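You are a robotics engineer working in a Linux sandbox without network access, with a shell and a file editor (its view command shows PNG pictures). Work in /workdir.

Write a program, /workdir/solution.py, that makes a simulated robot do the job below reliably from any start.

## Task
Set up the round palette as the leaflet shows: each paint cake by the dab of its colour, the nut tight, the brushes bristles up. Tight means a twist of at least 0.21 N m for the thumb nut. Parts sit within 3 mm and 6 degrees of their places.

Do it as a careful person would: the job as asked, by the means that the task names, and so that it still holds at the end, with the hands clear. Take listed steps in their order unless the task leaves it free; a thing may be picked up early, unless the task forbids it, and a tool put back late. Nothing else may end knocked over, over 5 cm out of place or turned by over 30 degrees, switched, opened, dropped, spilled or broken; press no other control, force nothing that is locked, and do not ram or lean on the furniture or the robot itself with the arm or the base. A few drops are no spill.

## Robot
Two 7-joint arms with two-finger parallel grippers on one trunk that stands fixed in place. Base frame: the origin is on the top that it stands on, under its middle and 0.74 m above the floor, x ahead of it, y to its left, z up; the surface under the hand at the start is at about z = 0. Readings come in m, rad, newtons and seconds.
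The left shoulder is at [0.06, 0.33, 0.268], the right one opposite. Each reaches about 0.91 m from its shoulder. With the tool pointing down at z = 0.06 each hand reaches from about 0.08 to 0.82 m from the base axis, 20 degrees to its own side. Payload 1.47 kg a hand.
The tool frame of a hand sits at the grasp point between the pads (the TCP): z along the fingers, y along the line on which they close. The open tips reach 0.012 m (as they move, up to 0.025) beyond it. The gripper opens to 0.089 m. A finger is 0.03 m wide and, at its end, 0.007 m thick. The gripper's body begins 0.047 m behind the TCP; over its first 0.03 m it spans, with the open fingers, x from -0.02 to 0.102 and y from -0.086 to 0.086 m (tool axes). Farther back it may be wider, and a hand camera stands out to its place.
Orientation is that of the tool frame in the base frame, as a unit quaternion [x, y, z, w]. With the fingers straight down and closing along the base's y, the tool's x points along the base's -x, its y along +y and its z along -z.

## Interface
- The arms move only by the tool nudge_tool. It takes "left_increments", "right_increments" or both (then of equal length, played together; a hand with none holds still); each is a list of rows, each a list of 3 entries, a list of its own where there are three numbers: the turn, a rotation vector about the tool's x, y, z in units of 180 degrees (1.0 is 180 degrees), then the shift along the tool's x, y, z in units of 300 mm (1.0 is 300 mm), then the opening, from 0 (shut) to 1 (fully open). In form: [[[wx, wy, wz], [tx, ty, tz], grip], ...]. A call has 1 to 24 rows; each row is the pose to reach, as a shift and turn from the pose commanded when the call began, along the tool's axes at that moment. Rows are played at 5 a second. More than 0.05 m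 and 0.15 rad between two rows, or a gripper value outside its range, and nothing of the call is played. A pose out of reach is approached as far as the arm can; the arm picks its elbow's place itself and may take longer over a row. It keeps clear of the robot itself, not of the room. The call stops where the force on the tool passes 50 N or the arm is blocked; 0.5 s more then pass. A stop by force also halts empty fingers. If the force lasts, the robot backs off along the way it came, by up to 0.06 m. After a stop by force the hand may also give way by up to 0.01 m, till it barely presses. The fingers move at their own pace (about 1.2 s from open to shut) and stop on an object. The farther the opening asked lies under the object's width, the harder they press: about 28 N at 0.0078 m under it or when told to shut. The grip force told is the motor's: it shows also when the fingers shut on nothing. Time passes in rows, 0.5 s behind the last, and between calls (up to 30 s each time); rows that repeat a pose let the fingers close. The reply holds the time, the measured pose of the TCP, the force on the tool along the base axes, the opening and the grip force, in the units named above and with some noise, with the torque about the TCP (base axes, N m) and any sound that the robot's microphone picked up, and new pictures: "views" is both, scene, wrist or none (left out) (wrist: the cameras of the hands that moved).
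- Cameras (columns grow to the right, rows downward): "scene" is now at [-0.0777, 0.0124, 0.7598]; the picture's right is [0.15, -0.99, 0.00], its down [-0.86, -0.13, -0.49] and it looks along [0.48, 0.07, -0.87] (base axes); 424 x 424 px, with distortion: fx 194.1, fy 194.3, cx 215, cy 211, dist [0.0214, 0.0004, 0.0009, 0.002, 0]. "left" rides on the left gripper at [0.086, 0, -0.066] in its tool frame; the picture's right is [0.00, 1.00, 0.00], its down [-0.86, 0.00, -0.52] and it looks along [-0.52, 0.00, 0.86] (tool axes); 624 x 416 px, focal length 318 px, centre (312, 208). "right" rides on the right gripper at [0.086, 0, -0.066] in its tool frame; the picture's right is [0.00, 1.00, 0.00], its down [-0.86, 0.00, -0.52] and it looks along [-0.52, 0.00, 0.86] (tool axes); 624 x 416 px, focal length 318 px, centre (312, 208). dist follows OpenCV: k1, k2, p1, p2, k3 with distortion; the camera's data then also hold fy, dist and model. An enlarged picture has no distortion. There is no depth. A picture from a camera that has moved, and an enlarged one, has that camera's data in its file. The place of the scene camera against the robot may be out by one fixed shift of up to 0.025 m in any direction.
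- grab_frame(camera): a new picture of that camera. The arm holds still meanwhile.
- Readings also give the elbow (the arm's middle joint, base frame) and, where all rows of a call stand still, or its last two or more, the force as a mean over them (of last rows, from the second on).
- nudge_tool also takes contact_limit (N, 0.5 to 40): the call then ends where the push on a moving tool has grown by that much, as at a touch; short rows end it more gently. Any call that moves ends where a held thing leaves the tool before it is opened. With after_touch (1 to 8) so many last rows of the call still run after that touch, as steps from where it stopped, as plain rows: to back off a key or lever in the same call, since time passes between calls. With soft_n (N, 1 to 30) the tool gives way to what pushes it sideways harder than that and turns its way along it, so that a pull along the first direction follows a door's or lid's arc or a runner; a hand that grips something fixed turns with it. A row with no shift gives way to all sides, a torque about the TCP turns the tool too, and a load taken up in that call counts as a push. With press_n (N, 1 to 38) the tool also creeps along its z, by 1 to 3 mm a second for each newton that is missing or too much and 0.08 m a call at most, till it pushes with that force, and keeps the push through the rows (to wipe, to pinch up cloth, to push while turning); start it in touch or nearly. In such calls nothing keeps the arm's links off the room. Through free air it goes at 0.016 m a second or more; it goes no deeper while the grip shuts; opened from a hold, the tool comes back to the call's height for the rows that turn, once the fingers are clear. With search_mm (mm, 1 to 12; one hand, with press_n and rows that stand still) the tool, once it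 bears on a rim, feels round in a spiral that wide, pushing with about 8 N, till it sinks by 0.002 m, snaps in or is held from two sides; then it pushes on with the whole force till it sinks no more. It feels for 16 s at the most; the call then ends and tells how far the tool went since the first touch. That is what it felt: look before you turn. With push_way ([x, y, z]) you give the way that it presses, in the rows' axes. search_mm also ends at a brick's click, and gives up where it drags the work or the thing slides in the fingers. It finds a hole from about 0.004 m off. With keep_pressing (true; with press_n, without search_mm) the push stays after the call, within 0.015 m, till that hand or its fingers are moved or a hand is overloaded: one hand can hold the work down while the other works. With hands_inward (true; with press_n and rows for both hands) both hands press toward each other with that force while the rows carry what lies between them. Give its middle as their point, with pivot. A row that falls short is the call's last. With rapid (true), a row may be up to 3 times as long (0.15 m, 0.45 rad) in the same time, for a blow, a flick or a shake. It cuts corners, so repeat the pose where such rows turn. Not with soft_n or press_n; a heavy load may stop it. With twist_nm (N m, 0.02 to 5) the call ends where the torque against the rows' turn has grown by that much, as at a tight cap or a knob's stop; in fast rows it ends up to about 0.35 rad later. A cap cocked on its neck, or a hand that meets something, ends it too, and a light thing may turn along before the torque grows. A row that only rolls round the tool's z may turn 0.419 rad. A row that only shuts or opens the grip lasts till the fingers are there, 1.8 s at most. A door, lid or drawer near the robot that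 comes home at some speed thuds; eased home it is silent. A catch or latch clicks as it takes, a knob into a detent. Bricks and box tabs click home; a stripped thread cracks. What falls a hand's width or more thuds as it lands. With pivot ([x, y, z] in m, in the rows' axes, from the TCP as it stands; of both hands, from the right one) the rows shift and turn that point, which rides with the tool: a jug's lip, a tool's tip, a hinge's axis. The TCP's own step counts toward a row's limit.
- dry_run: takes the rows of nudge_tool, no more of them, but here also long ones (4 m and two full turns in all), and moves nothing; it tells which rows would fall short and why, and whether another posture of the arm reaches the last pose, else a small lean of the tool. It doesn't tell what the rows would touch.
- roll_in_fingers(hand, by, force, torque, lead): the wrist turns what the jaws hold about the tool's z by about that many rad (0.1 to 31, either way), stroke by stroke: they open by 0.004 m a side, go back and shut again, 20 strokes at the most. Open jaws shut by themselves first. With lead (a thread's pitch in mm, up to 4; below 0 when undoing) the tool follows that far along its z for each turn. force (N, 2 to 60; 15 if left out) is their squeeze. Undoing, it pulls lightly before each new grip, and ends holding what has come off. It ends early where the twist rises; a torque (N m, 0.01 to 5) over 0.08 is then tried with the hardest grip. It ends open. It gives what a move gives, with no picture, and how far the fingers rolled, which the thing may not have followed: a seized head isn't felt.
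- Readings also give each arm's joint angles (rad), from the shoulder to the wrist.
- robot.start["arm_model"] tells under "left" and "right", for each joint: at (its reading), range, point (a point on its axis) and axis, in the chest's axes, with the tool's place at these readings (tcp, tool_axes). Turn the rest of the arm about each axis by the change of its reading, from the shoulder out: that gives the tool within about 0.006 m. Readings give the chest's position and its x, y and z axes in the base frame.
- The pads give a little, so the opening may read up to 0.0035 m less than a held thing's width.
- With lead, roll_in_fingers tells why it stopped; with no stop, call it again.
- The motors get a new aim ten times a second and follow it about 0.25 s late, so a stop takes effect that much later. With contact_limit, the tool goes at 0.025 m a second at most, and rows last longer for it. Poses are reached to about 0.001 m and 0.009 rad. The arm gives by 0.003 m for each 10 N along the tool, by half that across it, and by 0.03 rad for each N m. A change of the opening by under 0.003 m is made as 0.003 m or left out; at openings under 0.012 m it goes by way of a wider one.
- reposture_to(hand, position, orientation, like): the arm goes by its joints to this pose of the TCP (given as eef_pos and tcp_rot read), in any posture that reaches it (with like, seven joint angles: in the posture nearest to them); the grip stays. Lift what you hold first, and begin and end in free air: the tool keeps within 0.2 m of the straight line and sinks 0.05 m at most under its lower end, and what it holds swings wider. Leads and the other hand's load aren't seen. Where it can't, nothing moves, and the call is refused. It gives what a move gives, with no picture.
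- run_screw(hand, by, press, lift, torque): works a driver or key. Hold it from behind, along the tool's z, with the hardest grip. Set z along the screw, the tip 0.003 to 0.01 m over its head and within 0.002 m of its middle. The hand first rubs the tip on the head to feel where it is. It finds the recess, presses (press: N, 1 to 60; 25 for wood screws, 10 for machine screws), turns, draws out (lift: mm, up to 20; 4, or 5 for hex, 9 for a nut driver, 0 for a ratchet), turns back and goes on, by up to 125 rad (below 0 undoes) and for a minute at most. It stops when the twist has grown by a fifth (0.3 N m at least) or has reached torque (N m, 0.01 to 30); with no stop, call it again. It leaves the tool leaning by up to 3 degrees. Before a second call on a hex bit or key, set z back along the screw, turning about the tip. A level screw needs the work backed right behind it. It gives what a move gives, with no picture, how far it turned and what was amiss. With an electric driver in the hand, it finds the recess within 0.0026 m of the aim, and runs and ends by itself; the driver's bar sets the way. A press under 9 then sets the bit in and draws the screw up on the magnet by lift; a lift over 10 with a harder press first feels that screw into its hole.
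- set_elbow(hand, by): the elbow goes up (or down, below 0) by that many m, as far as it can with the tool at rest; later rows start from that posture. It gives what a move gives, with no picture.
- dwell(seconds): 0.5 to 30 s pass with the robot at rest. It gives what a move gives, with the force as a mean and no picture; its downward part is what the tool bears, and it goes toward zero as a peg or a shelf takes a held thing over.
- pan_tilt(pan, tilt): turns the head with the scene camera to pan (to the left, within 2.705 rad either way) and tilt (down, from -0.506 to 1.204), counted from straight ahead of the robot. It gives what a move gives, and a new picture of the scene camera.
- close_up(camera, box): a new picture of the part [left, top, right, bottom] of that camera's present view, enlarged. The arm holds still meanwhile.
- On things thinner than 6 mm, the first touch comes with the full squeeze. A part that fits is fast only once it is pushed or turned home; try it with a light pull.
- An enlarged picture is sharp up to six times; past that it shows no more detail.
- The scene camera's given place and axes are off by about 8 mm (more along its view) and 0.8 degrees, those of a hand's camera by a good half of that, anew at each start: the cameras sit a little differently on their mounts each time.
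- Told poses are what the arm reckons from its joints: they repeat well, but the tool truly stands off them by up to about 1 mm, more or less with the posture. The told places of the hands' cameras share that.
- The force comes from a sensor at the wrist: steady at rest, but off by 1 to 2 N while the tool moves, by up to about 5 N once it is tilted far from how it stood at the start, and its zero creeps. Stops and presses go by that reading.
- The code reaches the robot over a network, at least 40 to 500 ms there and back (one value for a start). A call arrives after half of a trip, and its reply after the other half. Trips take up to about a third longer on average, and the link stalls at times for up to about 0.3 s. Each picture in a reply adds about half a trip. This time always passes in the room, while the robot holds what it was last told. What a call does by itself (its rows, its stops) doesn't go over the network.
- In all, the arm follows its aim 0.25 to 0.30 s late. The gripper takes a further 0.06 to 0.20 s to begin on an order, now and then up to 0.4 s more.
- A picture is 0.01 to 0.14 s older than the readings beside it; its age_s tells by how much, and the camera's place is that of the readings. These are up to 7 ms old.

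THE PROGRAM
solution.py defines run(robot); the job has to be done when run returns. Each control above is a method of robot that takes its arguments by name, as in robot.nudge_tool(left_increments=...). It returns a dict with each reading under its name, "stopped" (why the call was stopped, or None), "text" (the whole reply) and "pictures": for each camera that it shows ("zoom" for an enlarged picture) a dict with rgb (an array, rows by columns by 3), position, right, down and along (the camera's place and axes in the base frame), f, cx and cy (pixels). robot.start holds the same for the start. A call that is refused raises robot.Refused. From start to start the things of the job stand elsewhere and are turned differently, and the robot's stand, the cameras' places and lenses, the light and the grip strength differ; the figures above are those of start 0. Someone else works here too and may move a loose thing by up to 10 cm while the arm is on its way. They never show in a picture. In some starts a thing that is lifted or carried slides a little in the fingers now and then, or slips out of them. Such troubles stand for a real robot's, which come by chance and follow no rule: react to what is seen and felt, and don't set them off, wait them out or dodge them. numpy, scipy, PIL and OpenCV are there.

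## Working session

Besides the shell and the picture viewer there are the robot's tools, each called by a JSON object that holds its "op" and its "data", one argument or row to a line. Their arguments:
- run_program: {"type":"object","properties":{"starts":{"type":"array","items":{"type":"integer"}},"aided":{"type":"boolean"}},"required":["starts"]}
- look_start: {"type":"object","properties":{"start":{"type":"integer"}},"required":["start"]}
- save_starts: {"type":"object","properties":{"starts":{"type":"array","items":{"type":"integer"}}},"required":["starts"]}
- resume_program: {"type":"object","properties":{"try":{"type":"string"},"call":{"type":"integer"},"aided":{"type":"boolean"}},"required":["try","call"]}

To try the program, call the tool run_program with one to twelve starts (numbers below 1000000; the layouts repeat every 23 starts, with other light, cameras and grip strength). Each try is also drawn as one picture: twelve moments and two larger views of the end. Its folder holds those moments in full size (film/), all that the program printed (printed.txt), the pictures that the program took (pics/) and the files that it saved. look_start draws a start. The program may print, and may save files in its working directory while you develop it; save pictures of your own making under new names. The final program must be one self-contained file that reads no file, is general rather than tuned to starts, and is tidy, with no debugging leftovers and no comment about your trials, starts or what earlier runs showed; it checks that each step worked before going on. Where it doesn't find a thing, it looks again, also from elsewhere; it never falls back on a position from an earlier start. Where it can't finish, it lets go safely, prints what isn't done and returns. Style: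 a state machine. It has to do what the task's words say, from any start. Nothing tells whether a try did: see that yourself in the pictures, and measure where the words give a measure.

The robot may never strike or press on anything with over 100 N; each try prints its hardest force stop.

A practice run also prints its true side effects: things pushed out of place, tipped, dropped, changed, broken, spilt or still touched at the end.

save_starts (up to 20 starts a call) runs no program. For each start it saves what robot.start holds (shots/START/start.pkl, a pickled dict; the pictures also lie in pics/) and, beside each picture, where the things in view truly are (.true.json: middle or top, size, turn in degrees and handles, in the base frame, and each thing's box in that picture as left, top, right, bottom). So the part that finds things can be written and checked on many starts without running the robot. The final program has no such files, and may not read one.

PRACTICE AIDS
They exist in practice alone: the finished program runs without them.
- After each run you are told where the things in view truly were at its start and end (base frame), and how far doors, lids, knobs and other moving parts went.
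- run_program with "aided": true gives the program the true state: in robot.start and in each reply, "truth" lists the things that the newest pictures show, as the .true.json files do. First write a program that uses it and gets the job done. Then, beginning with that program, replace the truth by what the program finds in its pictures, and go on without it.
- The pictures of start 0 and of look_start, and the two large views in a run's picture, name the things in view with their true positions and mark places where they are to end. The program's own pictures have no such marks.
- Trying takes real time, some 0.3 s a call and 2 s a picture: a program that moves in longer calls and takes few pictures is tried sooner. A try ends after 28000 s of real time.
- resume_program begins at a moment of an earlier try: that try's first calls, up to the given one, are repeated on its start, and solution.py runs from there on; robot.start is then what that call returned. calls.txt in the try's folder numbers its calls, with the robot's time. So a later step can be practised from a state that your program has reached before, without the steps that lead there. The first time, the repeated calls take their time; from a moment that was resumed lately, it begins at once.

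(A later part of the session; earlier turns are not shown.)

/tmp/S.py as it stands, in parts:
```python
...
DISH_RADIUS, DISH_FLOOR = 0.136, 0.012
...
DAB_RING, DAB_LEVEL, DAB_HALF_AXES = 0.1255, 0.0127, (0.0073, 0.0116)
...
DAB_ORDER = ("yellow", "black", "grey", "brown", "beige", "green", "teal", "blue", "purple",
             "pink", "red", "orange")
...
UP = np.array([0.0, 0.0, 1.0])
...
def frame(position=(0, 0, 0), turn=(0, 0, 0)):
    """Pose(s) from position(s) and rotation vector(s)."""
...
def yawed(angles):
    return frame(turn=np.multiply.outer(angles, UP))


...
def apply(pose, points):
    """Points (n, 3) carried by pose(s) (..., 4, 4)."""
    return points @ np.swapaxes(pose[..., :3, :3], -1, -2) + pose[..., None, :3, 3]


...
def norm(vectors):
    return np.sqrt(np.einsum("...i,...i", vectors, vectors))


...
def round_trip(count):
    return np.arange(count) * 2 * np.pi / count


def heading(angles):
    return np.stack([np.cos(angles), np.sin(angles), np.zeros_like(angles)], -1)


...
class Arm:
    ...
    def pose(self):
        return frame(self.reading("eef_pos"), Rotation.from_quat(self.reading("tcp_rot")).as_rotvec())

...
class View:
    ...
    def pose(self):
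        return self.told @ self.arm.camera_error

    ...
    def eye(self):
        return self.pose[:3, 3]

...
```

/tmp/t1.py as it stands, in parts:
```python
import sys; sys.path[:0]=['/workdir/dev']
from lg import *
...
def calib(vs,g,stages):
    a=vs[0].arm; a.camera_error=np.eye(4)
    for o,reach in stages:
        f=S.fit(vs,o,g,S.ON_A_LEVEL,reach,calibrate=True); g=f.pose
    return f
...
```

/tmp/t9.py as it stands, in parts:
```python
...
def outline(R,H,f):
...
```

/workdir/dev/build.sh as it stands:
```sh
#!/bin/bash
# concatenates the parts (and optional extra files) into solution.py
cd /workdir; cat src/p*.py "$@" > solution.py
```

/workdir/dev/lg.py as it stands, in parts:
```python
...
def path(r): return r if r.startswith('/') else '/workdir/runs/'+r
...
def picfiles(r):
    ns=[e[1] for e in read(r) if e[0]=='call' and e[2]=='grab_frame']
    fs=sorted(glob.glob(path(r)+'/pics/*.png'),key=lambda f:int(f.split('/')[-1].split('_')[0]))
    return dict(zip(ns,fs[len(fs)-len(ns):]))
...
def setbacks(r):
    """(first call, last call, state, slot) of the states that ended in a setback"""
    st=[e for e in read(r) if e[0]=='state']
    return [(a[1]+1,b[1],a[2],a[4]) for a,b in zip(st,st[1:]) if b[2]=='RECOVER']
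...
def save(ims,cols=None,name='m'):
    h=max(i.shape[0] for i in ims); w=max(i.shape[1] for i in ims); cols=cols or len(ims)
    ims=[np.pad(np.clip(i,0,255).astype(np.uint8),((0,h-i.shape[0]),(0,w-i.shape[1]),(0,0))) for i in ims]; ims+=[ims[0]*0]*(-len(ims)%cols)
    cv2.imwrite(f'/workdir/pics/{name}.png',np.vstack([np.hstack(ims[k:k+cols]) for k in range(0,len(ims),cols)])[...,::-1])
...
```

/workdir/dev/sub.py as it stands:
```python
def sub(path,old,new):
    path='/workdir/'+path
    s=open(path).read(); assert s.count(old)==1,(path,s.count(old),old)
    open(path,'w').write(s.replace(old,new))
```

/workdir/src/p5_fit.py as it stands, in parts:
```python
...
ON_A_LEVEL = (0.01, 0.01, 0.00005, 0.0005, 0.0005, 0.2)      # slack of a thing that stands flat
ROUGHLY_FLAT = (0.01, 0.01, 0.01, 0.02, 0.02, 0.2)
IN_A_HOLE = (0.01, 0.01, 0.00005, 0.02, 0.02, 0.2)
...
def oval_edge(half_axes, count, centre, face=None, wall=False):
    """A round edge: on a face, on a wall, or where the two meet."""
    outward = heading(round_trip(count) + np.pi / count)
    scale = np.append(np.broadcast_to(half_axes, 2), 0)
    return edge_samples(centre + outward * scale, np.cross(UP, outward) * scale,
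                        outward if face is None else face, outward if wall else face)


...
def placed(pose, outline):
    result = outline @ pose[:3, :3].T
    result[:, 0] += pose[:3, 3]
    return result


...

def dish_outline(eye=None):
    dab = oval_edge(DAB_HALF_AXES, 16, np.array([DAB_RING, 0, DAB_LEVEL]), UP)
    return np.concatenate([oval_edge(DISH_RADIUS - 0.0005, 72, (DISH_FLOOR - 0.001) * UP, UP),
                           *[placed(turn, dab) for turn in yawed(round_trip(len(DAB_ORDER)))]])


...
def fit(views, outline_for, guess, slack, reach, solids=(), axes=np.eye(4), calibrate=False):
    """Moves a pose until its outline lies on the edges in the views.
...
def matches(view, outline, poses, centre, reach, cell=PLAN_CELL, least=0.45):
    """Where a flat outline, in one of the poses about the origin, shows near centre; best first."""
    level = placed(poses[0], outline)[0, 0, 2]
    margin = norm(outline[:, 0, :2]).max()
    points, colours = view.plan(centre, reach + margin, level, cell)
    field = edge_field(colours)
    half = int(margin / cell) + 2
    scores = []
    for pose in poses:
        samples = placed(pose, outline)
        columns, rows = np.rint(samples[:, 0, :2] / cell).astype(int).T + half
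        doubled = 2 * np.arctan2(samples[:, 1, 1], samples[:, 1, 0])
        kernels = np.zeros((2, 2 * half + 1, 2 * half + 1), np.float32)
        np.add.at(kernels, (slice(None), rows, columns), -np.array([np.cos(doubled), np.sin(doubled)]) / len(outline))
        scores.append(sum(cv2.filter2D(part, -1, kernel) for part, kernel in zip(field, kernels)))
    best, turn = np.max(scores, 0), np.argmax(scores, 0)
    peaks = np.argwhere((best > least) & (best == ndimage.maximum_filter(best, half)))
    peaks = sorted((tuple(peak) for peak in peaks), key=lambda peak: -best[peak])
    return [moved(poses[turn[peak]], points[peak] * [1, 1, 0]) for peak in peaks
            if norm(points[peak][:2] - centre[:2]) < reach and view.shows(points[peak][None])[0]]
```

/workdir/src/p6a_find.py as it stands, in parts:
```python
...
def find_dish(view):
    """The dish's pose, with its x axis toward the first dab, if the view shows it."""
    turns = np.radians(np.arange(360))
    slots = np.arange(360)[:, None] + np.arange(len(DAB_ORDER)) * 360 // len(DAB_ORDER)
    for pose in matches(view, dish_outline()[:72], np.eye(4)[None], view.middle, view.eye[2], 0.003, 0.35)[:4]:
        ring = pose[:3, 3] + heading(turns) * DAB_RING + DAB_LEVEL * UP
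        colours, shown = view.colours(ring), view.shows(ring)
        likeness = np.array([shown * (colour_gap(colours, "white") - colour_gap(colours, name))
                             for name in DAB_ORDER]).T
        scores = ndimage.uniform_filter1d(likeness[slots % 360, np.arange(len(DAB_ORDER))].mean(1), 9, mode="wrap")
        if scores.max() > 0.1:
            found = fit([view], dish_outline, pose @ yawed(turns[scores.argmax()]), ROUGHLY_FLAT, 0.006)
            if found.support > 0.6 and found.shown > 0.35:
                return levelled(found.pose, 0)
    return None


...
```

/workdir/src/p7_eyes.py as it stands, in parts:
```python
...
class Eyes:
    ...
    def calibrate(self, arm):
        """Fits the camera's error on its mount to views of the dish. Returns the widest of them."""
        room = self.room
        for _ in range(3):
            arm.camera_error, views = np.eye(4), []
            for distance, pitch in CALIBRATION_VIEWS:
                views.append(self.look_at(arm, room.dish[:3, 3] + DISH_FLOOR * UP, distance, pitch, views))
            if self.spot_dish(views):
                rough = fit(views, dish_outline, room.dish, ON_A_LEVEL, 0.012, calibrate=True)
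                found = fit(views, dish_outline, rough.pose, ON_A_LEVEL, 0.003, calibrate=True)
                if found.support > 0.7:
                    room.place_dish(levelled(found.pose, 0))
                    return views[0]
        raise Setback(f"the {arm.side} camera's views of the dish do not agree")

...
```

```bash
cd /workdir; cat dev/sub.py; python3 - <<'E'
import sys; sys.path[:0]=['/workdir/dev']
from sub import sub
sub('src/p5_fit.py','''def dish_outline(eye=None):
    dab = oval_edge(DAB_HALF_AXES, 16, np.array([DAB_RING, 0, DAB_LEVEL]), UP)
    return np.concatenate([oval_edge(DISH_RADIUS - 0.0005, 72, (DISH_FLOOR - 0.001) * UP, UP),
                           *[placed(turn, dab) for turn in yawed(round_trip(len(DAB_ORDER)))]])
''','''def dish_rim(eye=None):
    return oval_edge(DISH_RADIUS - 0.0005, 72, (DISH_FLOOR - 0.001) * UP, UP)


def dish_outline(eye=None):
    dab = oval_edge(DAB_HALF_AXES, 16, np.array([DAB_RING, 0, DAB_LEVEL]), UP)
    return np.concatenate([dish_rim(), *[placed(turn, dab) for turn in yawed(round_trip(len(DAB_ORDER)))]])
''')
sub('src/p5_fit.py','''ROUGHLY_FLAT =''','''UNTURNED = (0.01, 0.01, 0.00005, 0.0005, 0.0005, 0.0005)
ROUGHLY_FLAT =''')
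sub('src/p6a_find.py','''    for pose in matches(view, dish_outline()[:72], np.eye(4)[None], view.middle, view.eye[2], 0.003, 0.35)[:4]:
        ring = pose[:3, 3] + heading(turns) * DAB_RING + DAB_LEVEL * UP
''','''    sizes = np.array([np.diag([size, size, 1, 1]) for size in (1, 0.97, 1.03, 0.94, 1.06)])
    for match in matches(view, dish_rim(), sizes, view.middle, view.eye[2], 0.003, 0.35)[:4]:
        ring = apply(match, heading(turns) * DAB_RING + DAB_LEVEL * UP)
''')
sub('src/p6a_find.py','''            found = fit([view], dish_outline, pose @ yawed(turns[scores.argmax()]), ROUGHLY_FLAT, 0.006)
''','''            guess = frame(match[:3, 3] + (view.eye - match[:3, 3]) * (1 - 1 / match[0, 0]), turns[scores.argmax()] * UP)
            found = fit([view], dish_outline, guess, ROUGHLY_FLAT, 0.006)
''')
sub('src/p5_fit.py','''    margin = norm(outline[:, 0, :2]).max()
''','''    margin = norm(apply(poses, outline[:, 0])[..., :2]).max()
''')
sub('src/p7_eyes.py','''                rough = fit(views, dish_outline, room.dish, ON_A_LEVEL, 0.012, calibrate=True)
                found = fit(views, dish_outline, rough.pose, ON_A_LEVEL, 0.003, calibrate=True)
''','''                found = fit(views, dish_rim, room.dish, UNTURNED, 0.03, calibrate=True)
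                for reach in (0.008, 0.003):
                    found = fit(views, dish_outline, found.pose, ON_A_LEVEL, reach, calibrate=True)
''')
E
sed -i 's/f=S.fit(vs,o,g,S.ON_A_LEVEL,reach/f=S.fit(vs,o,g,S.UNTURNED if o is rim else S.ON_A_LEVEL,reach/' /tmp/t1.py; time python3 /tmp/t1.py
```

```text
def sub(path,old,new):
    path='/workdir/'+path
    s=open(path).read(); assert s.count(old)==1,(path,s.count(old),old)
    open(path,'w').write(s.replace(old,new))
0.87 [ 0.3509 -0.2202  0.    ] [ 0.0007  0.0024 -0.0079] [-0.0031 -0.0011 -0.0009]
    4:0.88/0.87/0.87 4:0.46/0.87/0.87 4:0.34/0.87/0.87 4:0.88/0.87/0.87 4:0.88/0.87/0.87 4:0.87/0.87/0.87 4:0.42/0.87/0.87 5:0.38/0.87/0.87 4:0.45/0.87/0.87 4:0.41/0.87/0.87 4:0.88/0.87/0.87 4:0.44/0.87/0.87
0.83 [ 0.351  -0.2202  0.0002] [ 0.0055 -0.0056  0.0095] [ 0.0084  0.0129 -0.0048]
    4:0.83/0.83/0.83 4:0.54/0.83/0.84 5:0.83/0.83/0.83 4:0.83/0.83/0.83 4:0.83/0.83/0.83 4:0.83/0.83/0.83 4:0.49/0.83/0.83 5:0.83/0.84/0.84 4:0.83/0.83/0.84 4:0.43/0.83/0.83 5:0.83/0.83/0.83 5:0.84/0.83/0.83
0.88 [ 0.3875  0.0333 -0.    ] [ 0.0037  0.0027 -0.0116] [-0.0071 -0.0034  0.0015]
    5:0.43/0.88/0.88 5:0.88/0.88/0.88 3:0.46/0.88/0.88 4:0.88/0.88/0.88 4:0.53/0.88/0.88 4:0.40/0.88/0.88 4:0.88/0.88/0.88 3:0.50/0.88/0.88 4:0.88/0.88/0.87 5:0.88/0.88/0.88 4:0.88/0.88/0.88 4:0.88/0.88/0.88
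0.88 [ 0.3878  0.0311 -0.    ] [-0.0018  0.0036  0.0055] [ 0.0032 -0.0061  0.0069]
    4:0.38/0.88/0.87 5:0.88/0.88/0.88 3:0.88/0.88/0.88 5:0.31/0.88/0.88 5:0.40/0.88/0.88 3:0.35/0.88/0.88 5:0.88/0.88/0.88 3:0.39/0.88/0.88 5:0.88/0.88/0.88 3:0.36/0.88/0.88 5:0.41/0.88/0.88 2:0.37/0.88/0.88
real	0m48.685s
user	1m21.792s
sys	0m0.076s
```

```bash
cd /workdir; echo "dict(setbacks=6)" > dev/opt.txt; bash dev/build.sh dev/hook.py; python3 -c "import solution"
```

```text
(no output)
```

{"op": "run_program", "data": {
  "starts": [0,1,2,3,4,5,6,8,10,11],
  "aided": true
}}

```text
start 0: the program ran to its end; ended at 1029 s after 531 calls; force stops 0; side effects: none; picture: runs/024_start0/film.png
truly, at the start (base frame, m): palette dish middle [0.388, 0.033, 0.05], turned -98.0 degrees; yellow paint cake middle [0.39, 0.241, 0.01], turned 20.0 degrees; orange paint cake middle [0.125, 0.108, 0.01], turned -143.0 degrees; red paint cake middle [0.234, -0.248, 0.01], turned 59.0 degrees; pink paint cake middle [0.324, -0.257, 0.01], turned -90.0 degrees; purple paint cake middle [0.489, -0.209, 0.01], turned -101.0 degrees; blue paint cake middle [0.288, -0.182, 0.01], turned -101.0 degrees; teal paint cake middle [0.375, 0.304, 0.01], turned 174.0 degrees; green paint cake middle [0.189, -0.081, 0.01], turned -164.0 degrees; beige paint cake middle [0.201, 0.273, 0.01], turned -155.0 degrees; brown paint cake middle [0.283, 0.315, 0.01], turned -99.0 degrees; grey paint cake middle [0.36, -0.165, 0.01], turned -113.0 degrees; black paint cake middle [0.196, 0.174, 0.01], turned -94.0 degrees; brush plate middle [0.571, 0.357, 0.007], turned -165.0 degrees; brush plate middle [0.489, 0.334, 0.007], turned -82.0 degrees; spacer sleeve middle [0.418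, -0.185, 0.025], turned 86.0 degrees
truly, at the end (base frame, m): palette dish middle [0.387, 0.033, 0.05], turned -98.0 degrees; yellow paint cake middle [0.481, 0.02, 0.022], turned 153.0 degrees; orange paint cake middle [0.462, -0.025, 0.022], turned 170.0 degrees; red paint cake middle [0.423, -0.055, 0.022], turned -150.0 degrees; pink paint cake middle [0.375, -0.061, 0.022], turned 162.0 degrees; purple paint cake middle [0.329, -0.042, 0.022], turned 51.0 degrees; blue paint cake middle [0.3, -0.003, 0.022], turned -67.0 degrees; teal paint cake middle [0.293, 0.047, 0.022], turned 161.0 degrees; green paint cake middle [0.312, 0.092, 0.022], turned 111.0 degrees; beige paint cake middle [0.352, 0.122, 0.022], turned -69.0 degrees; brown paint cake middle [0.4, 0.127, 0.022], turned -127.0 degrees; grey paint cake middle [0.446, 0.109, 0.022], turned 159.0 degrees; black paint cake middle [0.476, 0.069, 0.022], turned 159.0 degrees; brush plate middle [0.387, 0.033, 0.019], turned -8.0 degrees; brush plate middle [0.387, 0.033, 0.083], turned -98.0 degrees; spacer sleeve middle [0.388, 0.033, 0.051], turned -1.0 degrees
insert: the brush stopped 77.6 mm over its seat
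the palette is set up
calls 531 sim 1029 real 1372 cpu 63

start 1: the program ran to its end; ended at 983 s after 498 calls; force stops 0; side effects: none; picture: runs/024_start1/film.png
truly, at the start (base frame, m): palette dish middle [0.32, 0.084, 0.05], turned -82.0 degrees; yellow paint cake middle [0.396, 0.284, 0.01], turned -80.0 degrees; orange paint cake middle [0.109, 0.161, 0.01], turned -78.0 degrees; red paint cake middle [0.227, -0.204, 0.01], turned -59.0 degrees; pink paint cake middle [0.296, -0.209, 0.01], turned -108.0 degrees; purple paint cake middle [0.362, -0.218, 0.01], turned -45.0 degrees; blue paint cake middle [0.317, -0.139, 0.01], turned -65.0 degrees; teal paint cake middle [0.363, 0.363, 0.01], turned -104.0 degrees; green paint cake middle [0.083, -0.154, 0.01], turned 169.0 degrees; beige paint cake middle [0.164, 0.363, 0.01], turned 57.0 degrees; brown paint cake middle [0.177, 0.288, 0.01], turned 70.0 degrees; grey paint cake middle [0.395, -0.133, 0.01], turned -57.0 degrees; black paint cake middle [0.306, 0.299, 0.01], turned -94.0 degrees; brush plate middle [0.519, 0.087, 0.007], turned 91.0 degrees; brush plate middle [0.485, 0.336, 0.007], turned -22.0 degrees; spacer sleeve middle [0.233, -0.143, 0.025], turned 143.0 degrees
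truly, at the end (base frame, m): palette dish middle [0.32, 0.084, 0.05], turned -82.0 degrees; yellow paint cake middle [0.415, 0.098, 0.022], turned -91.0 degrees; orange paint cake middle [0.409, 0.049, 0.022], turned -86.0 degrees; red paint cake middle [0.38, 0.01, 0.022], turned 92.0 degrees; pink paint cake middle [0.335, -0.01, 0.022], turned 61.0 degrees; purple paint cake middle [0.286, -0.004, 0.022], turned -139.0 degrees; blue paint cake middle [0.246, 0.026, 0.022], turned 46.0 degrees; teal paint cake middle [0.226, 0.07, 0.022], turned -115.0 degrees; green paint cake middle [0.232, 0.12, 0.022], turned 157.0 degrees; beige paint cake middle [0.261, 0.159, 0.022], turned 65.0 degrees; brown paint cake middle [0.306, 0.179, 0.022], turned 93.0 degrees; grey paint cake middle [0.355, 0.173, 0.022], turned -67.0 degrees; black paint cake middle [0.395, 0.143, 0.022], turned 42.0 degrees; brush plate middle [0.32, 0.084, 0.019], turned -172.0 degrees; brush plate middle [0.32, 0.085, 0.083], turned -81.0 degrees; spacer sleeve middle [0.32, 0.084, 0.051], turned 73.0 degrees
the palette is set up
calls 498 sim 983 real 1258 cpu 61

start 2: the program ran to its end; ended at 2150 s after 984 calls; force stops 0; side effects: none; picture: runs/024_start2/film.png
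truly, at the start (base frame, m): palette dish middle [0.35, 0.08, 0.05], turned -90.0 degrees; yellow paint cake middle [0.379, 0.273, 0.01], turned -160.0 degrees; orange paint cake middle [0.138, 0.101, 0.01], turned 179.0 degrees; red paint cake middle [0.083, -0.14, 0.01], turned -20.0 degrees; pink paint cake middle [0.32, -0.206, 0.01], turned 149.0 degrees; purple paint cake middle [0.468, -0.115, 0.01], turned 98.0 degrees; blue paint cake middle [0.252, -0.108, 0.01], turned 164.0 degrees; teal paint cake middle [0.459, 0.357, 0.01], turned -109.0 degrees; green paint cake middle [0.171, -0.124, 0.01], turned 85.0 degrees; beige paint cake middle [0.198, 0.259, 0.01], turned -154.0 degrees; brown paint cake middle [0.35, 0.36, 0.01], turned -142.0 degrees; grey paint cake middle [0.317, -0.132, 0.01], turned -64.0 degrees; black paint cake middle [0.278, 0.285, 0.01], turned 167.0 degrees; brush plate middle [0.453, 0.273, 0.007], turned 16.0 degrees; brush plate middle [0.611, 0.432, 0.007], turned 152.0 degrees; spacer sleeve middle [0.097, 0.013, 0.025], turned -177.0 degrees
truly, at the end (base frame, m): palette dish middle [0.35, 0.08, 0.05], turned -90.0 degrees; yellow paint cake middle [0.445, 0.08, 0.022], turned -1.0 degrees; orange paint cake middle [0.432, 0.032, 0.022], turned -100.0 degrees; red paint cake middle [0.398, -0.002, 0.022], turned 159.0 degrees; pink paint cake middle [0.35, -0.016, 0.022], turned 10.0 degrees; purple paint cake middle [0.303, -0.002, 0.022], turned 116.0 degrees; blue paint cake middle [0.268, 0.033, 0.022], turned -36.0 degrees; teal paint cake middle [0.255, 0.08, 0.022], turned 128.0 degrees; green paint cake middle [0.268, 0.128, 0.022], turned 44.0 degrees; beige paint cake middle [0.303, 0.163, 0.022],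 turned -95.0 degrees; brown paint cake middle [0.35, 0.175, 0.022], turned 138.0 degrees; grey paint cake middle [0.398, 0.163, 0.022], turned 0.0 degrees; black paint cake middle [0.433, 0.128, 0.022], turned 126.0 degrees; brush plate middle [0.35, 0.08, 0.019], turned 0.0 degrees; brush plate middle [0.611, 0.432, 0.007], turned 152.0 degrees; spacer sleeve middle [0.369, 0.024, 0.03], turned 13.0 degrees
grasp: the red paint cake is not where it was
approach: the red paint cake is not where it was
verify: the spacer sleeve does not sit in its place
approach: the spacer sleeve is not where it was
approach: no hand can take the spacer sleeve
search: the spacer sleeve is not to be found
approach: no hand can take the spacer sleeve
approach: no hand can take the spacer sleeve
DEV STOP
calls 984 sim 2150 real 2292 cpu 482

start 3: the program ran to its end; ended at 1006 s after 524 calls; force stops 0; side effects: none; picture: runs/024_start3/film.png
truly, at the start (base frame, m): palette dish middle [0.344, 0.176, 0.05], turned -89.0 degrees; yellow paint cake middle [0.453, 0.354, 0.01], turned -73.0 degrees; orange paint cake middle [0.162, 0.358, 0.01], turned -113.0 degrees; red paint cake middle [0.135, -0.155, 0.01], turned 81.0 degrees; pink paint cake middle [0.145, 0.024, 0.01], turned -45.0 degrees; purple paint cake middle [0.375, -0.087, 0.01], turned -107.0 degrees; blue paint cake middle [0.309, -0.006, 0.01], turned -78.0 degrees; teal paint cake middle [0.382, 0.353, 0.01], turned 180.0 degrees; green paint cake middle [0.191, -0.068, 0.01], turned 19.0 degrees; beige paint cake middle [0.092, 0.424, 0.01], turned -137.0 degrees; brown paint cake middle [0.268, 0.434, 0.01], turned -86.0 degrees; grey paint cake middle [0.369, -0.002, 0.01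], turned -101.0 degrees; black paint cake middle [0.262, 0.371, 0.01], turned -116.0 degrees; brush plate middle [0.359, 0.428, 0.007], turned -135.0 degrees; brush plate middle [0.497, 0.505, 0.007], turned 139.0 degrees; spacer sleeve middle [0.457, -0.076, 0.025], turned -62.0 degrees
truly, at the end (base frame, m): palette dish middle [0.344, 0.176, 0.05], turned -89.0 degrees; yellow paint cake middle [0.44, 0.178, 0.022], turned -112.0 degrees; orange paint cake middle [0.428, 0.13, 0.022], turned -113.0 degrees; red paint cake middle [0.394, 0.095, 0.022], turned -136.0 degrees; pink paint cake middle [0.347, 0.08, 0.022], turned 137.0 degrees; purple paint cake middle [0.299, 0.092, 0.022], turned -46.0 degrees; blue paint cake middle [0.263, 0.126, 0.022], turned -155.0 degrees; teal paint cake middle [0.249, 0.174, 0.022], turned -40.0 degrees; green paint cake middle [0.261, 0.222, 0.022], turned 159.0 degrees; beige paint cake middle [0.295, 0.258, 0.022], turned 165.0 degrees; brown paint cake middle [0.342, 0.271, 0.022], turned -123.0 degrees; grey paint cake middle [0.391, 0.259, 0.022], turned 160.0 degrees; black paint cake middle [0.426, 0.225, 0.022], turned 125.0 degrees; brush plate middle [0.345, 0.176, 0.083], turned -179.0 degrees; brush plate middle [0.345, 0.176, 0.019], turned 91.0 degrees; spacer sleeve middle [0.345, 0.176, 0.051], turned 159.0 degrees
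the palette is set up
calls 524 sim 1006 real 1306 cpu 61

start 4: the program ran to its end; ended at 773 s after 436 calls; force stops 0; side effects: none; picture: runs/024_start4/film.png
truly, at the start (base frame, m): palette dish middle [0.3, -0.27, 0.05], turned -90.0 degrees; yellow paint cake middle [0.321, -0.075, 0.01], turned -81.0 degrees; orange paint cake middle [0.166, -0.09, 0.01], turned 108.0 degrees; red paint cake middle [0.113, -0.455, 0.01], turned 145.0 degrees; pink paint cake middle [0.327, -0.472, 0.01], turned -95.0 degrees; purple paint cake middle [0.258, -0.525, 0.01], turned 180.0 degrees; blue paint cake middle [0.262, -0.459, 0.01], turned -93.0 degrees; teal paint cake middle [0.341, 0.008, 0.01], turned -117.0 degrees; green paint cake middle [0.18, -0.475, 0.01], turned -95.0 degrees; beige paint cake middle [0.025, -0.092, 0.01], turned -18.0 degrees; brown paint cake middle [0.183, -0.011, 0.01], turned -118.0 degrees; grey paint cake middle [0.397, -0.46, 0.01], turned 30.0 degrees; black paint cake middle [0.251, -0.07, 0.01], turned -98.0 degrees; brush plate middle [0.419, -0.08, 0.007], turned -165.0 degrees; brush plate middle [0.561, 0.071, 0.007], turned 16.0 degrees; spacer sleeve middle [0.469, -0.151, 0.025], turned 160.0 degrees
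truly, at the end (base frame, m): palette dish middle [0.3, -0.27, 0.05], turned -90.0 degrees; yellow paint cake middle [0.395, -0.27, 0.022], turned -59.0 degrees; orange paint cake middle [0.383, -0.317, 0.022], turned -152.0 degrees; red paint cake middle [0.348, -0.352, 0.022], turned -157.0 degrees; pink paint cake middle [0.299, -0.365, 0.022], turned -155.0 degrees; purple paint cake middle [0.252, -0.352, 0.022], turned 135.0 degrees; blue paint cake middle [0.218, -0.317, 0.022], turned -45.0 degrees; teal paint cake middle [0.205, -0.27, 0.022], turned -41.0 degrees; green paint cake middle [0.218, -0.222, 0.022], turned -11.0 degrees; beige paint cake middle [0.252, -0.187, 0.022], turned -138.0 degrees; brown paint cake middle [0.3, -0.175, 0.022], turned -139.0 degrees; grey paint cake middle [0.348, -0.187, 0.022], turned 10.0 degrees; black paint cake middle [0.382, -0.222, 0.022], turned 20.0 degrees; brush plate middle [0.3, -0.27, 0.019], turned 180.0 degrees; brush plate middle [0.3, -0.27, 0.083], turned 180.0 degrees; class brush middle [0.299, 0.138, 0.018], turned -83.0 degrees
grasp: the right hand was stopped: stopped in row 5 (right hand): the held thing left the tool; the commanded pose is now the measured one
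grasp: the right hand was stopped: stopped in row 5 (right hand): the held thing left the tool; the commanded pose is now the measured one
approach: no hand can take the thumb nut
approach: no hand can take the thumb nut
approach: no hand can take the thumb nut
approach: no hand can take the thumb nut
approach: no hand can take the thumb nut
DEV STOP
calls 436 sim 773 real 916 cpu 103

start 5: the program ran to its end; ended at 984 s after 489 calls; force stops 0; side effects: none; picture: runs/024_start5/film.png
truly, at the start (base frame, m): palette dish middle [0.389, 0.166, 0.05], turned -88.0 degrees; yellow paint cake middle [0.391, 0.364, 0.01], turned -79.0 degrees; orange paint cake middle [0.199, 0.357, 0.01], turned 165.0 degrees; red paint cake middle [0.257, -0.029, 0.01], turned -75.0 degrees; pink paint cake middle [0.29, -0.127, 0.01], turned -128.0 degrees; purple paint cake middle [0.382, -0.069, 0.01], turned -105.0 degrees; blue paint cake middle [0.314, -0.011, 0.01], turned -90.0 degrees; teal paint cake middle [0.379, 0.428, 0.01], turned -98.0 degrees; green paint cake middle [0.119, 0.024, 0.01], turned -82.0 degrees; brown paint cake middle [0.31, 0.433, 0.01], turned -97.0 degrees; grey paint cake middle [0.403, -0.01, 0.01], turned -89.0 degrees; black paint cake middle [0.329, 0.353, 0.01], turned -95.0 degrees; brush plate middle [0.49, 0.356, 0.007], turned 96.0 degrees; brush plate middle [0.487, 0.457, 0.007], turned -59.0 degrees; spacer sleeve middle [0.164, -0.05, 0.025], turned 146.0 degrees; class brush middle [0.345, 0.586, 0.018], turned -84.0 degrees
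truly, at the end (base frame, m): palette dish middle [0.388, 0.166, 0.05], turned -88.0 degrees; yellow paint cake middle [0.484, 0.17, 0.022], turned -97.0 degrees; orange paint cake middle [0.472, 0.121, 0.022], turned 85.0 degrees; red paint cake middle [0.439, 0.086, 0.022], turned -115.0 degrees; pink paint cake middle [0.392, 0.072, 0.022], turned 116.0 degrees; purple paint cake middle [0.344, 0.083, 0.022], turned 58.0 degrees; blue paint cake middle [0.307, 0.116, 0.022], turned 155.0 degrees; teal paint cake middle [0.293, 0.163, 0.022], turned -117.0 degrees; green paint cake middle [0.305, 0.211, 0.022], turned -40.0 degrees; beige paint cake middle [0.338, 0.248, 0.022], turned 135.0 degrees; brown paint cake middle [0.385, 0.262, 0.022], turned -96.0 degrees; grey paint cake middle [0.433, 0.251, 0.022], turned -169.0 degrees; black paint cake middle [0.47, 0.217, 0.022], turned 10.0 degrees; brush plate middle [0.388, 0.167, 0.019], turned -178.0 degrees; brush plate middle [0.389, 0.167, 0.083], turned -89.0 degrees; spacer sleeve middle [0.389, 0.167, 0.051], turned 29.0 degrees
the palette is set up
calls 489 sim 984 real 1288 cpu 59

start 6: the program ran to its end; ended at 1011 s after 495 calls; force stops 0; side effects: none; picture: runs/024_start6/film.png
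truly, at the start (base frame, m): palette dish middle [0.35, 0.08, 0.05], turned -90.0 degrees; yellow paint cake middle [0.404, 0.286, 0.01], turned -92.0 degrees; orange paint cake middle [0.25, 0.261, 0.01], turned -132.0 degrees; red paint cake middle [0.149, -0.167, 0.01], turned 20.0 degrees; pink paint cake middle [0.231, -0.209, 0.01], turned -77.0 degrees; purple paint cake middle [0.358, -0.186, 0.01], turned -97.0 degrees; blue paint cake middle [0.363, -0.094, 0.01], turned -90.0 degrees; teal paint cake middle [0.396, 0.352, 0.01], turned -28.0 degrees; green paint cake middle [0.194, -0.1, 0.01], turned 170.0 degrees; beige paint cake middle [0.082, 0.216, 0.01], turned -106.0 degrees; brown paint cake middle [0.311, 0.376, 0.01], turned 46.0 degrees; grey paint cake middle [0.455, -0.12, 0.01], turned 84.0 degrees; black paint cake middle [0.316, 0.281, 0.01], turned -87.0 degrees; brush plate middle [0.495, 0.295, 0.007], turned 33.0 degrees; brush plate middle [0.562, 0.395, 0.007], turned 30.0 degrees; spacer sleeve middle [0.517, -0.119, 0.025], turned 96.0 degrees
truly, at the end (base frame, m): palette dish middle [0.35, 0.08, 0.05], turned -90.0 degrees; yellow paint cake middle [0.445, 0.08, 0.022], turned -72.0 degrees; orange paint cake middle [0.432, 0.032, 0.022], turned -132.0 degrees; red paint cake middle [0.398, -0.002, 0.022], turned -145.0 degrees; pink paint cake middle [0.349, -0.015, 0.022], turned 63.0 degrees; purple paint cake middle [0.303, -0.001, 0.022], turned -155.0 degrees; blue paint cake middle [0.268, 0.033, 0.022], turned -130.0 degrees; teal paint cake middle [0.255, 0.08, 0.022], turned -31.0 degrees; green paint cake middle [0.267, 0.128, 0.022], turned -130.0 degrees; beige paint cake middle [0.303, 0.163, 0.022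], turned -7.0 degrees; brown paint cake middle [0.35, 0.175, 0.022], turned 126.0 degrees; grey paint cake middle [0.398, 0.162, 0.022], turned -173.0 degrees; black paint cake middle [0.433, 0.128, 0.022], turned -109.0 degrees; brush plate middle [0.35, 0.08, 0.083], turned 0.0 degrees; brush plate middle [0.35, 0.08, 0.019], turned 180.0 degrees; spacer sleeve middle [0.351, 0.08, 0.051], turned -154.0 degrees
the palette is set up
calls 495 sim 1011 real 1337 cpu 58

start 8: the program ran to its end; ended at 905 s after 499 calls; force stops 0; side effects: none; picture: runs/024_start8/film.png
truly, at the start (base frame, m): palette dish middle [0.386, 0.079, 0.05], turned -90.0 degrees; yellow paint cake middle [0.368, 0.287, 0.01], turned -89.0 degrees; orange paint cake middle [0.09, 0.089, 0.01], turned 103.0 degrees; red paint cake middle [0.161, -0.189, 0.01], turned 52.0 degrees; pink paint cake middle [0.258, -0.201, 0.01], turned 73.0 degrees; purple paint cake middle [0.45, -0.144, 0.01], turned -65.0 degrees; blue paint cake middle [0.264, -0.127, 0.01], turned -88.0 degrees; teal paint cake middle [0.393, 0.365, 0.01], turned -88.0 degrees; green paint cake middle [0.196, -0.089, 0.01], turned -35.0 degrees; beige paint cake middle [0.195, 0.28, 0.01], turned 167.0 degrees; brown paint cake middle [0.247, 0.357, 0.01], turned -29.0 degrees; grey paint cake middle [0.365, -0.133, 0.01], turned -75.0 degrees; black paint cake middle [0.3, 0.272, 0.01], turned -93.0 degrees; brush plate middle [0.458, 0.284, 0.007], turned -71.0 degrees; brush plate middle [0.615, 0.343, 0.007], turned -4.0 degrees; spacer sleeve middle [0.481, -0.23, 0.025], turned -56.0 degrees
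truly, at the end (base frame, m): palette dish middle [0.386, 0.079, 0.05], turned -90.0 degrees; yellow paint cake middle [0.48, 0.078, 0.022], turned -129.0 degrees; orange paint cake middle [0.468, 0.031, 0.022], turned 143.0 degrees; red paint cake middle [0.432, -0.003, 0.022], turned 10.0 degrees; pink paint cake middle [0.385, -0.016, 0.022], turned 13.0 degrees; purple paint cake middle [0.338, -0.003, 0.022], turned -103.0 degrees; blue paint cake middle [0.303, 0.032, 0.022], turned -130.0 degrees; teal paint cake middle [0.29, 0.08, 0.022], turned -129.0 degrees; green paint cake middle [0.303, 0.127, 0.022], turned 25.0 degrees; beige paint cake middle [0.338, 0.162, 0.022], turned -146.0 degrees; brown paint cake middle [0.387, 0.174, 0.022], turned -49.0 degrees; grey paint cake middle [0.433, 0.161, 0.022], turned -138.0 degrees; black paint cake middle [0.468, 0.126, 0.022], turned -34.0 degrees; brush plate middle [0.385, 0.079, 0.083], turned -91.0 degrees; brush plate middle [0.386, 0.079, 0.019], turned 90.0 degrees; spacer sleeve middle [0.385, 0.08, 0.051], turned 73.0 degrees
the palette is set up
calls 499 sim 905 real 1231 cpu 61

start 10: the program ran to its end; ended at 1077 s after 527 calls; force stops 0; side effects: none; picture: runs/024_start10/film.png
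truly, at the start (base frame, m): palette dish middle [0.224, -0.01, 0.05], turned -90.0 degrees; yellow paint cake middle [0.402, 0.092, 0.01], turned -92.0 degrees; orange paint cake middle [0.153, 0.166, 0.01], turned -99.0 degrees; red paint cake middle [-0.012, -0.23, 0.01], turned 175.0 degrees; pink paint cake middle [0.234, -0.288, 0.01], turned 103.0 degrees; purple paint cake middle [0.311, -0.299, 0.01], turned -65.0 degrees; blue paint cake middle [0.228, -0.212, 0.01], turned -91.0 degrees; teal paint cake middle [0.403, 0.169, 0.01], turned 28.0 degrees; green paint cake middle [0.028, -0.167, 0.01], turned -54.0 degrees; beige paint cake middle [0.153, 0.247, 0.01], turned -99.0 degrees; brown paint cake middle [0.305, 0.234, 0.01], turned -103.0 degrees; grey paint cake middle [0.333, -0.196, 0.01], turned 36.0 degrees; black paint cake middle [0.245, 0.171, 0.01], turned -85.0 degrees; brush plate middle [0.442, 0.25, 0.007], turned -90.0 degrees; brush plate middle [-0.023, 0.209, 0.007], turned 90.0 degrees; spacer sleeve middle [0.43, -0.268, 0.025], turned 111.0 degrees
truly, at the end (base frame, m): palette dish middle [0.223, -0.01, 0.05], turned -90.0 degrees; yellow paint cake middle [0.319, -0.01, 0.022], turned 28.0 degrees; orange paint cake middle [0.306, -0.058, 0.022], turned -100.0 degrees; red paint cake middle [0.271, -0.093, 0.022], turned 25.0 degrees; pink paint cake middle [0.223, -0.106, 0.022], turned 143.0 degrees; purple paint cake middle [0.176, -0.093, 0.022], turned 14.0 degrees; blue paint cake middle [0.141, -0.058, 0.022], turned -53.0 degrees; teal paint cake middle [0.129, -0.01, 0.022], turned 27.0 degrees; green paint cake middle [0.141, 0.038, 0.022], turned -34.0 degrees; beige paint cake middle [0.176, 0.072,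 0.022], turned -35.0 degrees; brown paint cake middle [0.223, 0.085, 0.022], turned -65.0 degrees; grey paint cake middle [0.271, 0.073, 0.022], turned 135.0 degrees; black paint cake middle [0.306, 0.037, 0.022], turned 114.0 degrees; brush plate middle [0.223, -0.01, 0.019], turned -180.0 degrees; brush plate middle [0.223, -0.01, 0.083], turned -90.0 degrees; spacer sleeve middle [0.222, -0.01, 0.051], turned 28.0 degrees
approach: the left arm cannot get to where it is wanted
the palette is set up
calls 527 sim 1077 real 1442 cpu 70

start 11: the program ran to its end; ended at 1285 s after 713 calls; force stops 0; side effects: none; picture: runs/024_start11/film.png
truly, at the start (base frame, m): palette dish middle [0.35, -0.22, 0.05], turned -90.0 degrees; yellow paint cake middle [0.37, -0.024, 0.01], turned -95.0 degrees; orange paint cake middle [0.191, -0.046, 0.01], turned -104.0 degrees; purple paint cake middle [0.497, -0.413, 0.01], turned -98.0 degrees; blue paint cake middle [0.316, -0.393, 0.01], turned 178.0 degrees; teal paint cake middle [0.394, 0.091, 0.01], turned 75.0 degrees; green paint cake middle [0.168, -0.327, 0.01], turned 5.0 degrees; beige paint cake middle [0.089, -0.082, 0.01], turned -63.0 degrees; brown paint cake middle [0.193, 0.034, 0.01], turned -93.0 degrees; grey paint cake middle [0.419, -0.437, 0.01], turned -79.0 degrees; black paint cake middle [0.297, -0.015, 0.01], turned -70.0 degrees; brush plate middle [0.458, -0.023, 0.007], turned -104.0 degrees; brush plate middle [0.522, 0.078, 0.007], turned 178.0 degrees; spacer sleeve middle [0.522, -0.574, 0.025], turned 92.0 degrees; class brush middle [0.325, 0.204, 0.018], turned -99.0 degrees; class brush middle [0.318, 0.16, 0.018], turned -99.0 degrees
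truly, at the end (base frame, m): palette dish middle [0.35, -0.221, 0.05], turned -91.0 degrees; yellow paint cake middle [0.445, -0.222, 0.022], turned -179.0 degrees; orange paint cake middle [0.432, -0.269, 0.022], turned 174.0 degrees; red paint cake middle [0.396, -0.304, 0.022], turned 18.0 degrees; pink paint cake middle [0.349, -0.316, 0.022], turned 23.0 degrees; purple paint cake middle [0.302, -0.303, 0.022], turned -141.0 degrees; blue paint cake middle [0.267, -0.268, 0.022], turned -62.0 degrees; teal paint cake middle [0.255, -0.221, 0.022], turned 0.0 degrees; green paint cake middle [0.268, -0.174, 0.022], turned 64.0 degrees; beige paint cake middle [0.303, -0.139, 0.022], turned -26.0 degrees; brown paint cake middle [0.351, -0.127, 0.022], turned -153.0 degrees; grey paint cake middle [0.399, -0.139, 0.022], turned -173.0 degrees; black paint cake middle [0.433, -0.175, 0.022], turned 10.0 degrees; brush plate middle [0.35, -0.221, 0.083], turned -91.0 degrees; brush plate middle [0.35, -0.221, 0.019], turned -1.0 degrees; spacer sleeve middle [0.35, -0.221, 0.051], turned 167.0 degrees
align: as the pink paint cake sits in the fingers, they have no room
align: as the yellow paint cake sits in the fingers, they have no room
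grasp: the right hand was stopped: stopped in row 6 (right hand): the held thing left the tool; the commanded pose is now the measured one
align: as the grey paint cake sits in the fingers, they have no room
insert: the brush stopped 77.4 mm over its seat
insert: the brush stopped 77.3 mm over its seat
align: the left arm cannot get to where it is wanted
insert: the brush stopped 77.3 mm over its seat
insert: the brush stopped 75.4 mm over its seat
insert: the brush stopped 74.5 mm over its seat
insert: the brush stopped 56.0 mm over its seat
the palette is set up
calls 713 sim 1285 real 1788 cpu 92
```

```bash
cd /workdir; ls runs/024_start0 runs/024_start0/film; python3 - <<'E'
import sys; sys.path[:0]=['/workdir/dev']
from lg import *
for s in (0,2,4,10,11):
    print(s,setbacks(f'024_start{s}'))
E
```

```text
runs/024_start0:
calls.txt
film
film.png
log.pkl
pics
printed.txt
solution.py

runs/024_start0/film:
00_0s.png
01_38s.png
02_63s.png
03_127s.png
04_177s.png
05_220s.png
06_310s.png
07_383s.png
08_526s.png
09_829s.png
10_922s.png
11_1029s.png
0 [(442, 446, 'INSERT', 'brush')]
2 [(82, 82, 'GRASP', 'red paint cake'), (84, 86, 'APPROACH', 'red paint cake'), (346, 351, 'VERIFY', 'spacer sleeve'), (590, 593, 'APPROACH', 'spacer sleeve'), (688, 687, 'APPROACH', 'spacer sleeve'), (689, 918, 'SEARCH', 'spacer sleeve'), (973, 972, 'APPROACH', 'spacer sleeve'), (984, 983, 'APPROACH', 'spacer sleeve')]
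4 [(178, 181, 'GRASP', 'blue paint cake'), (375, 378, 'GRASP', 'thumb nut'), (390, 389, 'APPROACH', 'thumb nut'), (400, 399, 'APPROACH', 'thumb nut'), (416, 415, 'APPROACH', 'thumb nut'), (426, 425, 'APPROACH', 'thumb nut'), (436, 435, 'APPROACH', 'thumb nut')]
10 [(336, 339, 'APPROACH', 'brush plate')]
11 [(70, 70, 'ALIGN', 'pink paint cake'), (132, 132, 'ALIGN', 'yellow paint cake'), (174, 177, 'GRASP', 'teal paint cake'), (286, 286, 'ALIGN', 'grey paint cake'), (519, 523, 'INSERT', 'brush'), (539, 543, 'INSERT', 'brush'), (552, 556, 'ALIGN', 'brush'), (569, 573, 'INSERT', 'brush'), (576, 581, 'SET_DOWN', 'brush'), (639, 643, 'INSERT', 'brush'), (658, 662, 'INSERT', 'brush'), (678, 683, 'INSERT', 'brush')]
```

View /workdir/runs/024_start11/film.png

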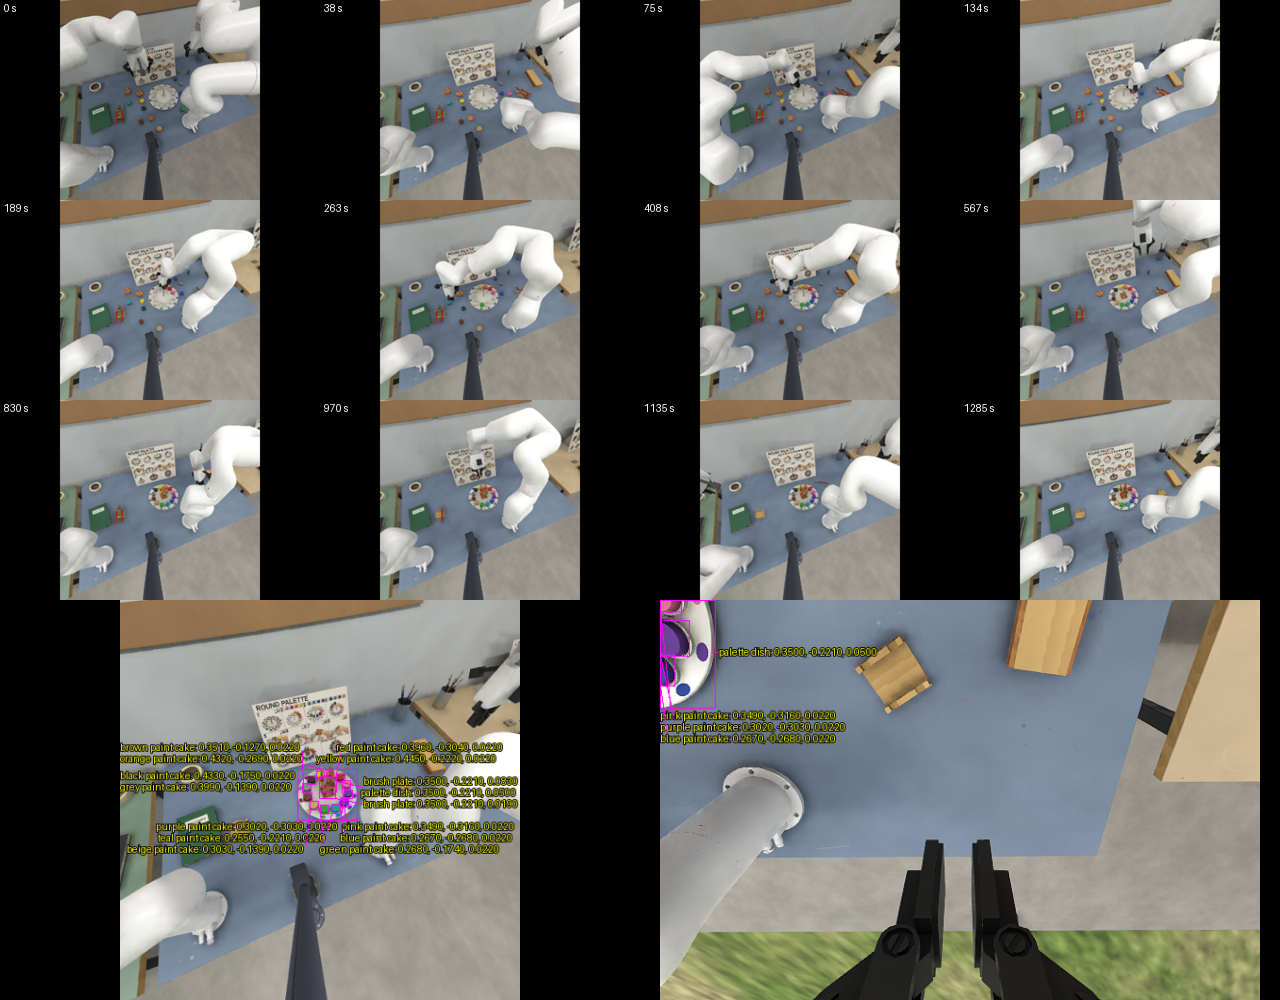

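```bash
cd /workdir; cat > dev/ends.py <<'E'
# montage of the last picture of each run:  ends.py RUNPREFIX
import sys; sys.path[:0]=['/workdir/dev']
from lg import *
ims=[]
for d in sorted(glob.glob(f'/workdir/runs/{sys.argv[1]}_*'),key=lambda d:int(d.split('start')[1])):
    fs=sorted(glob.glob(d+'/pics/*.png'),key=lambda f:int(f.split('/')[-1].split('_')[0]))
    im=cv2.imread(fs[-int(sys.argv[2]) if len(sys.argv)>2 else -1])[:360,112:512,::-1].copy()
    cv2.putText(im,d.split('start')[1],(5,25),0,.8,(255,255,0),2); ims.append(im)
save(ims,4)
E
python3 dev/ends.py 024
```

```text
(no output)
```

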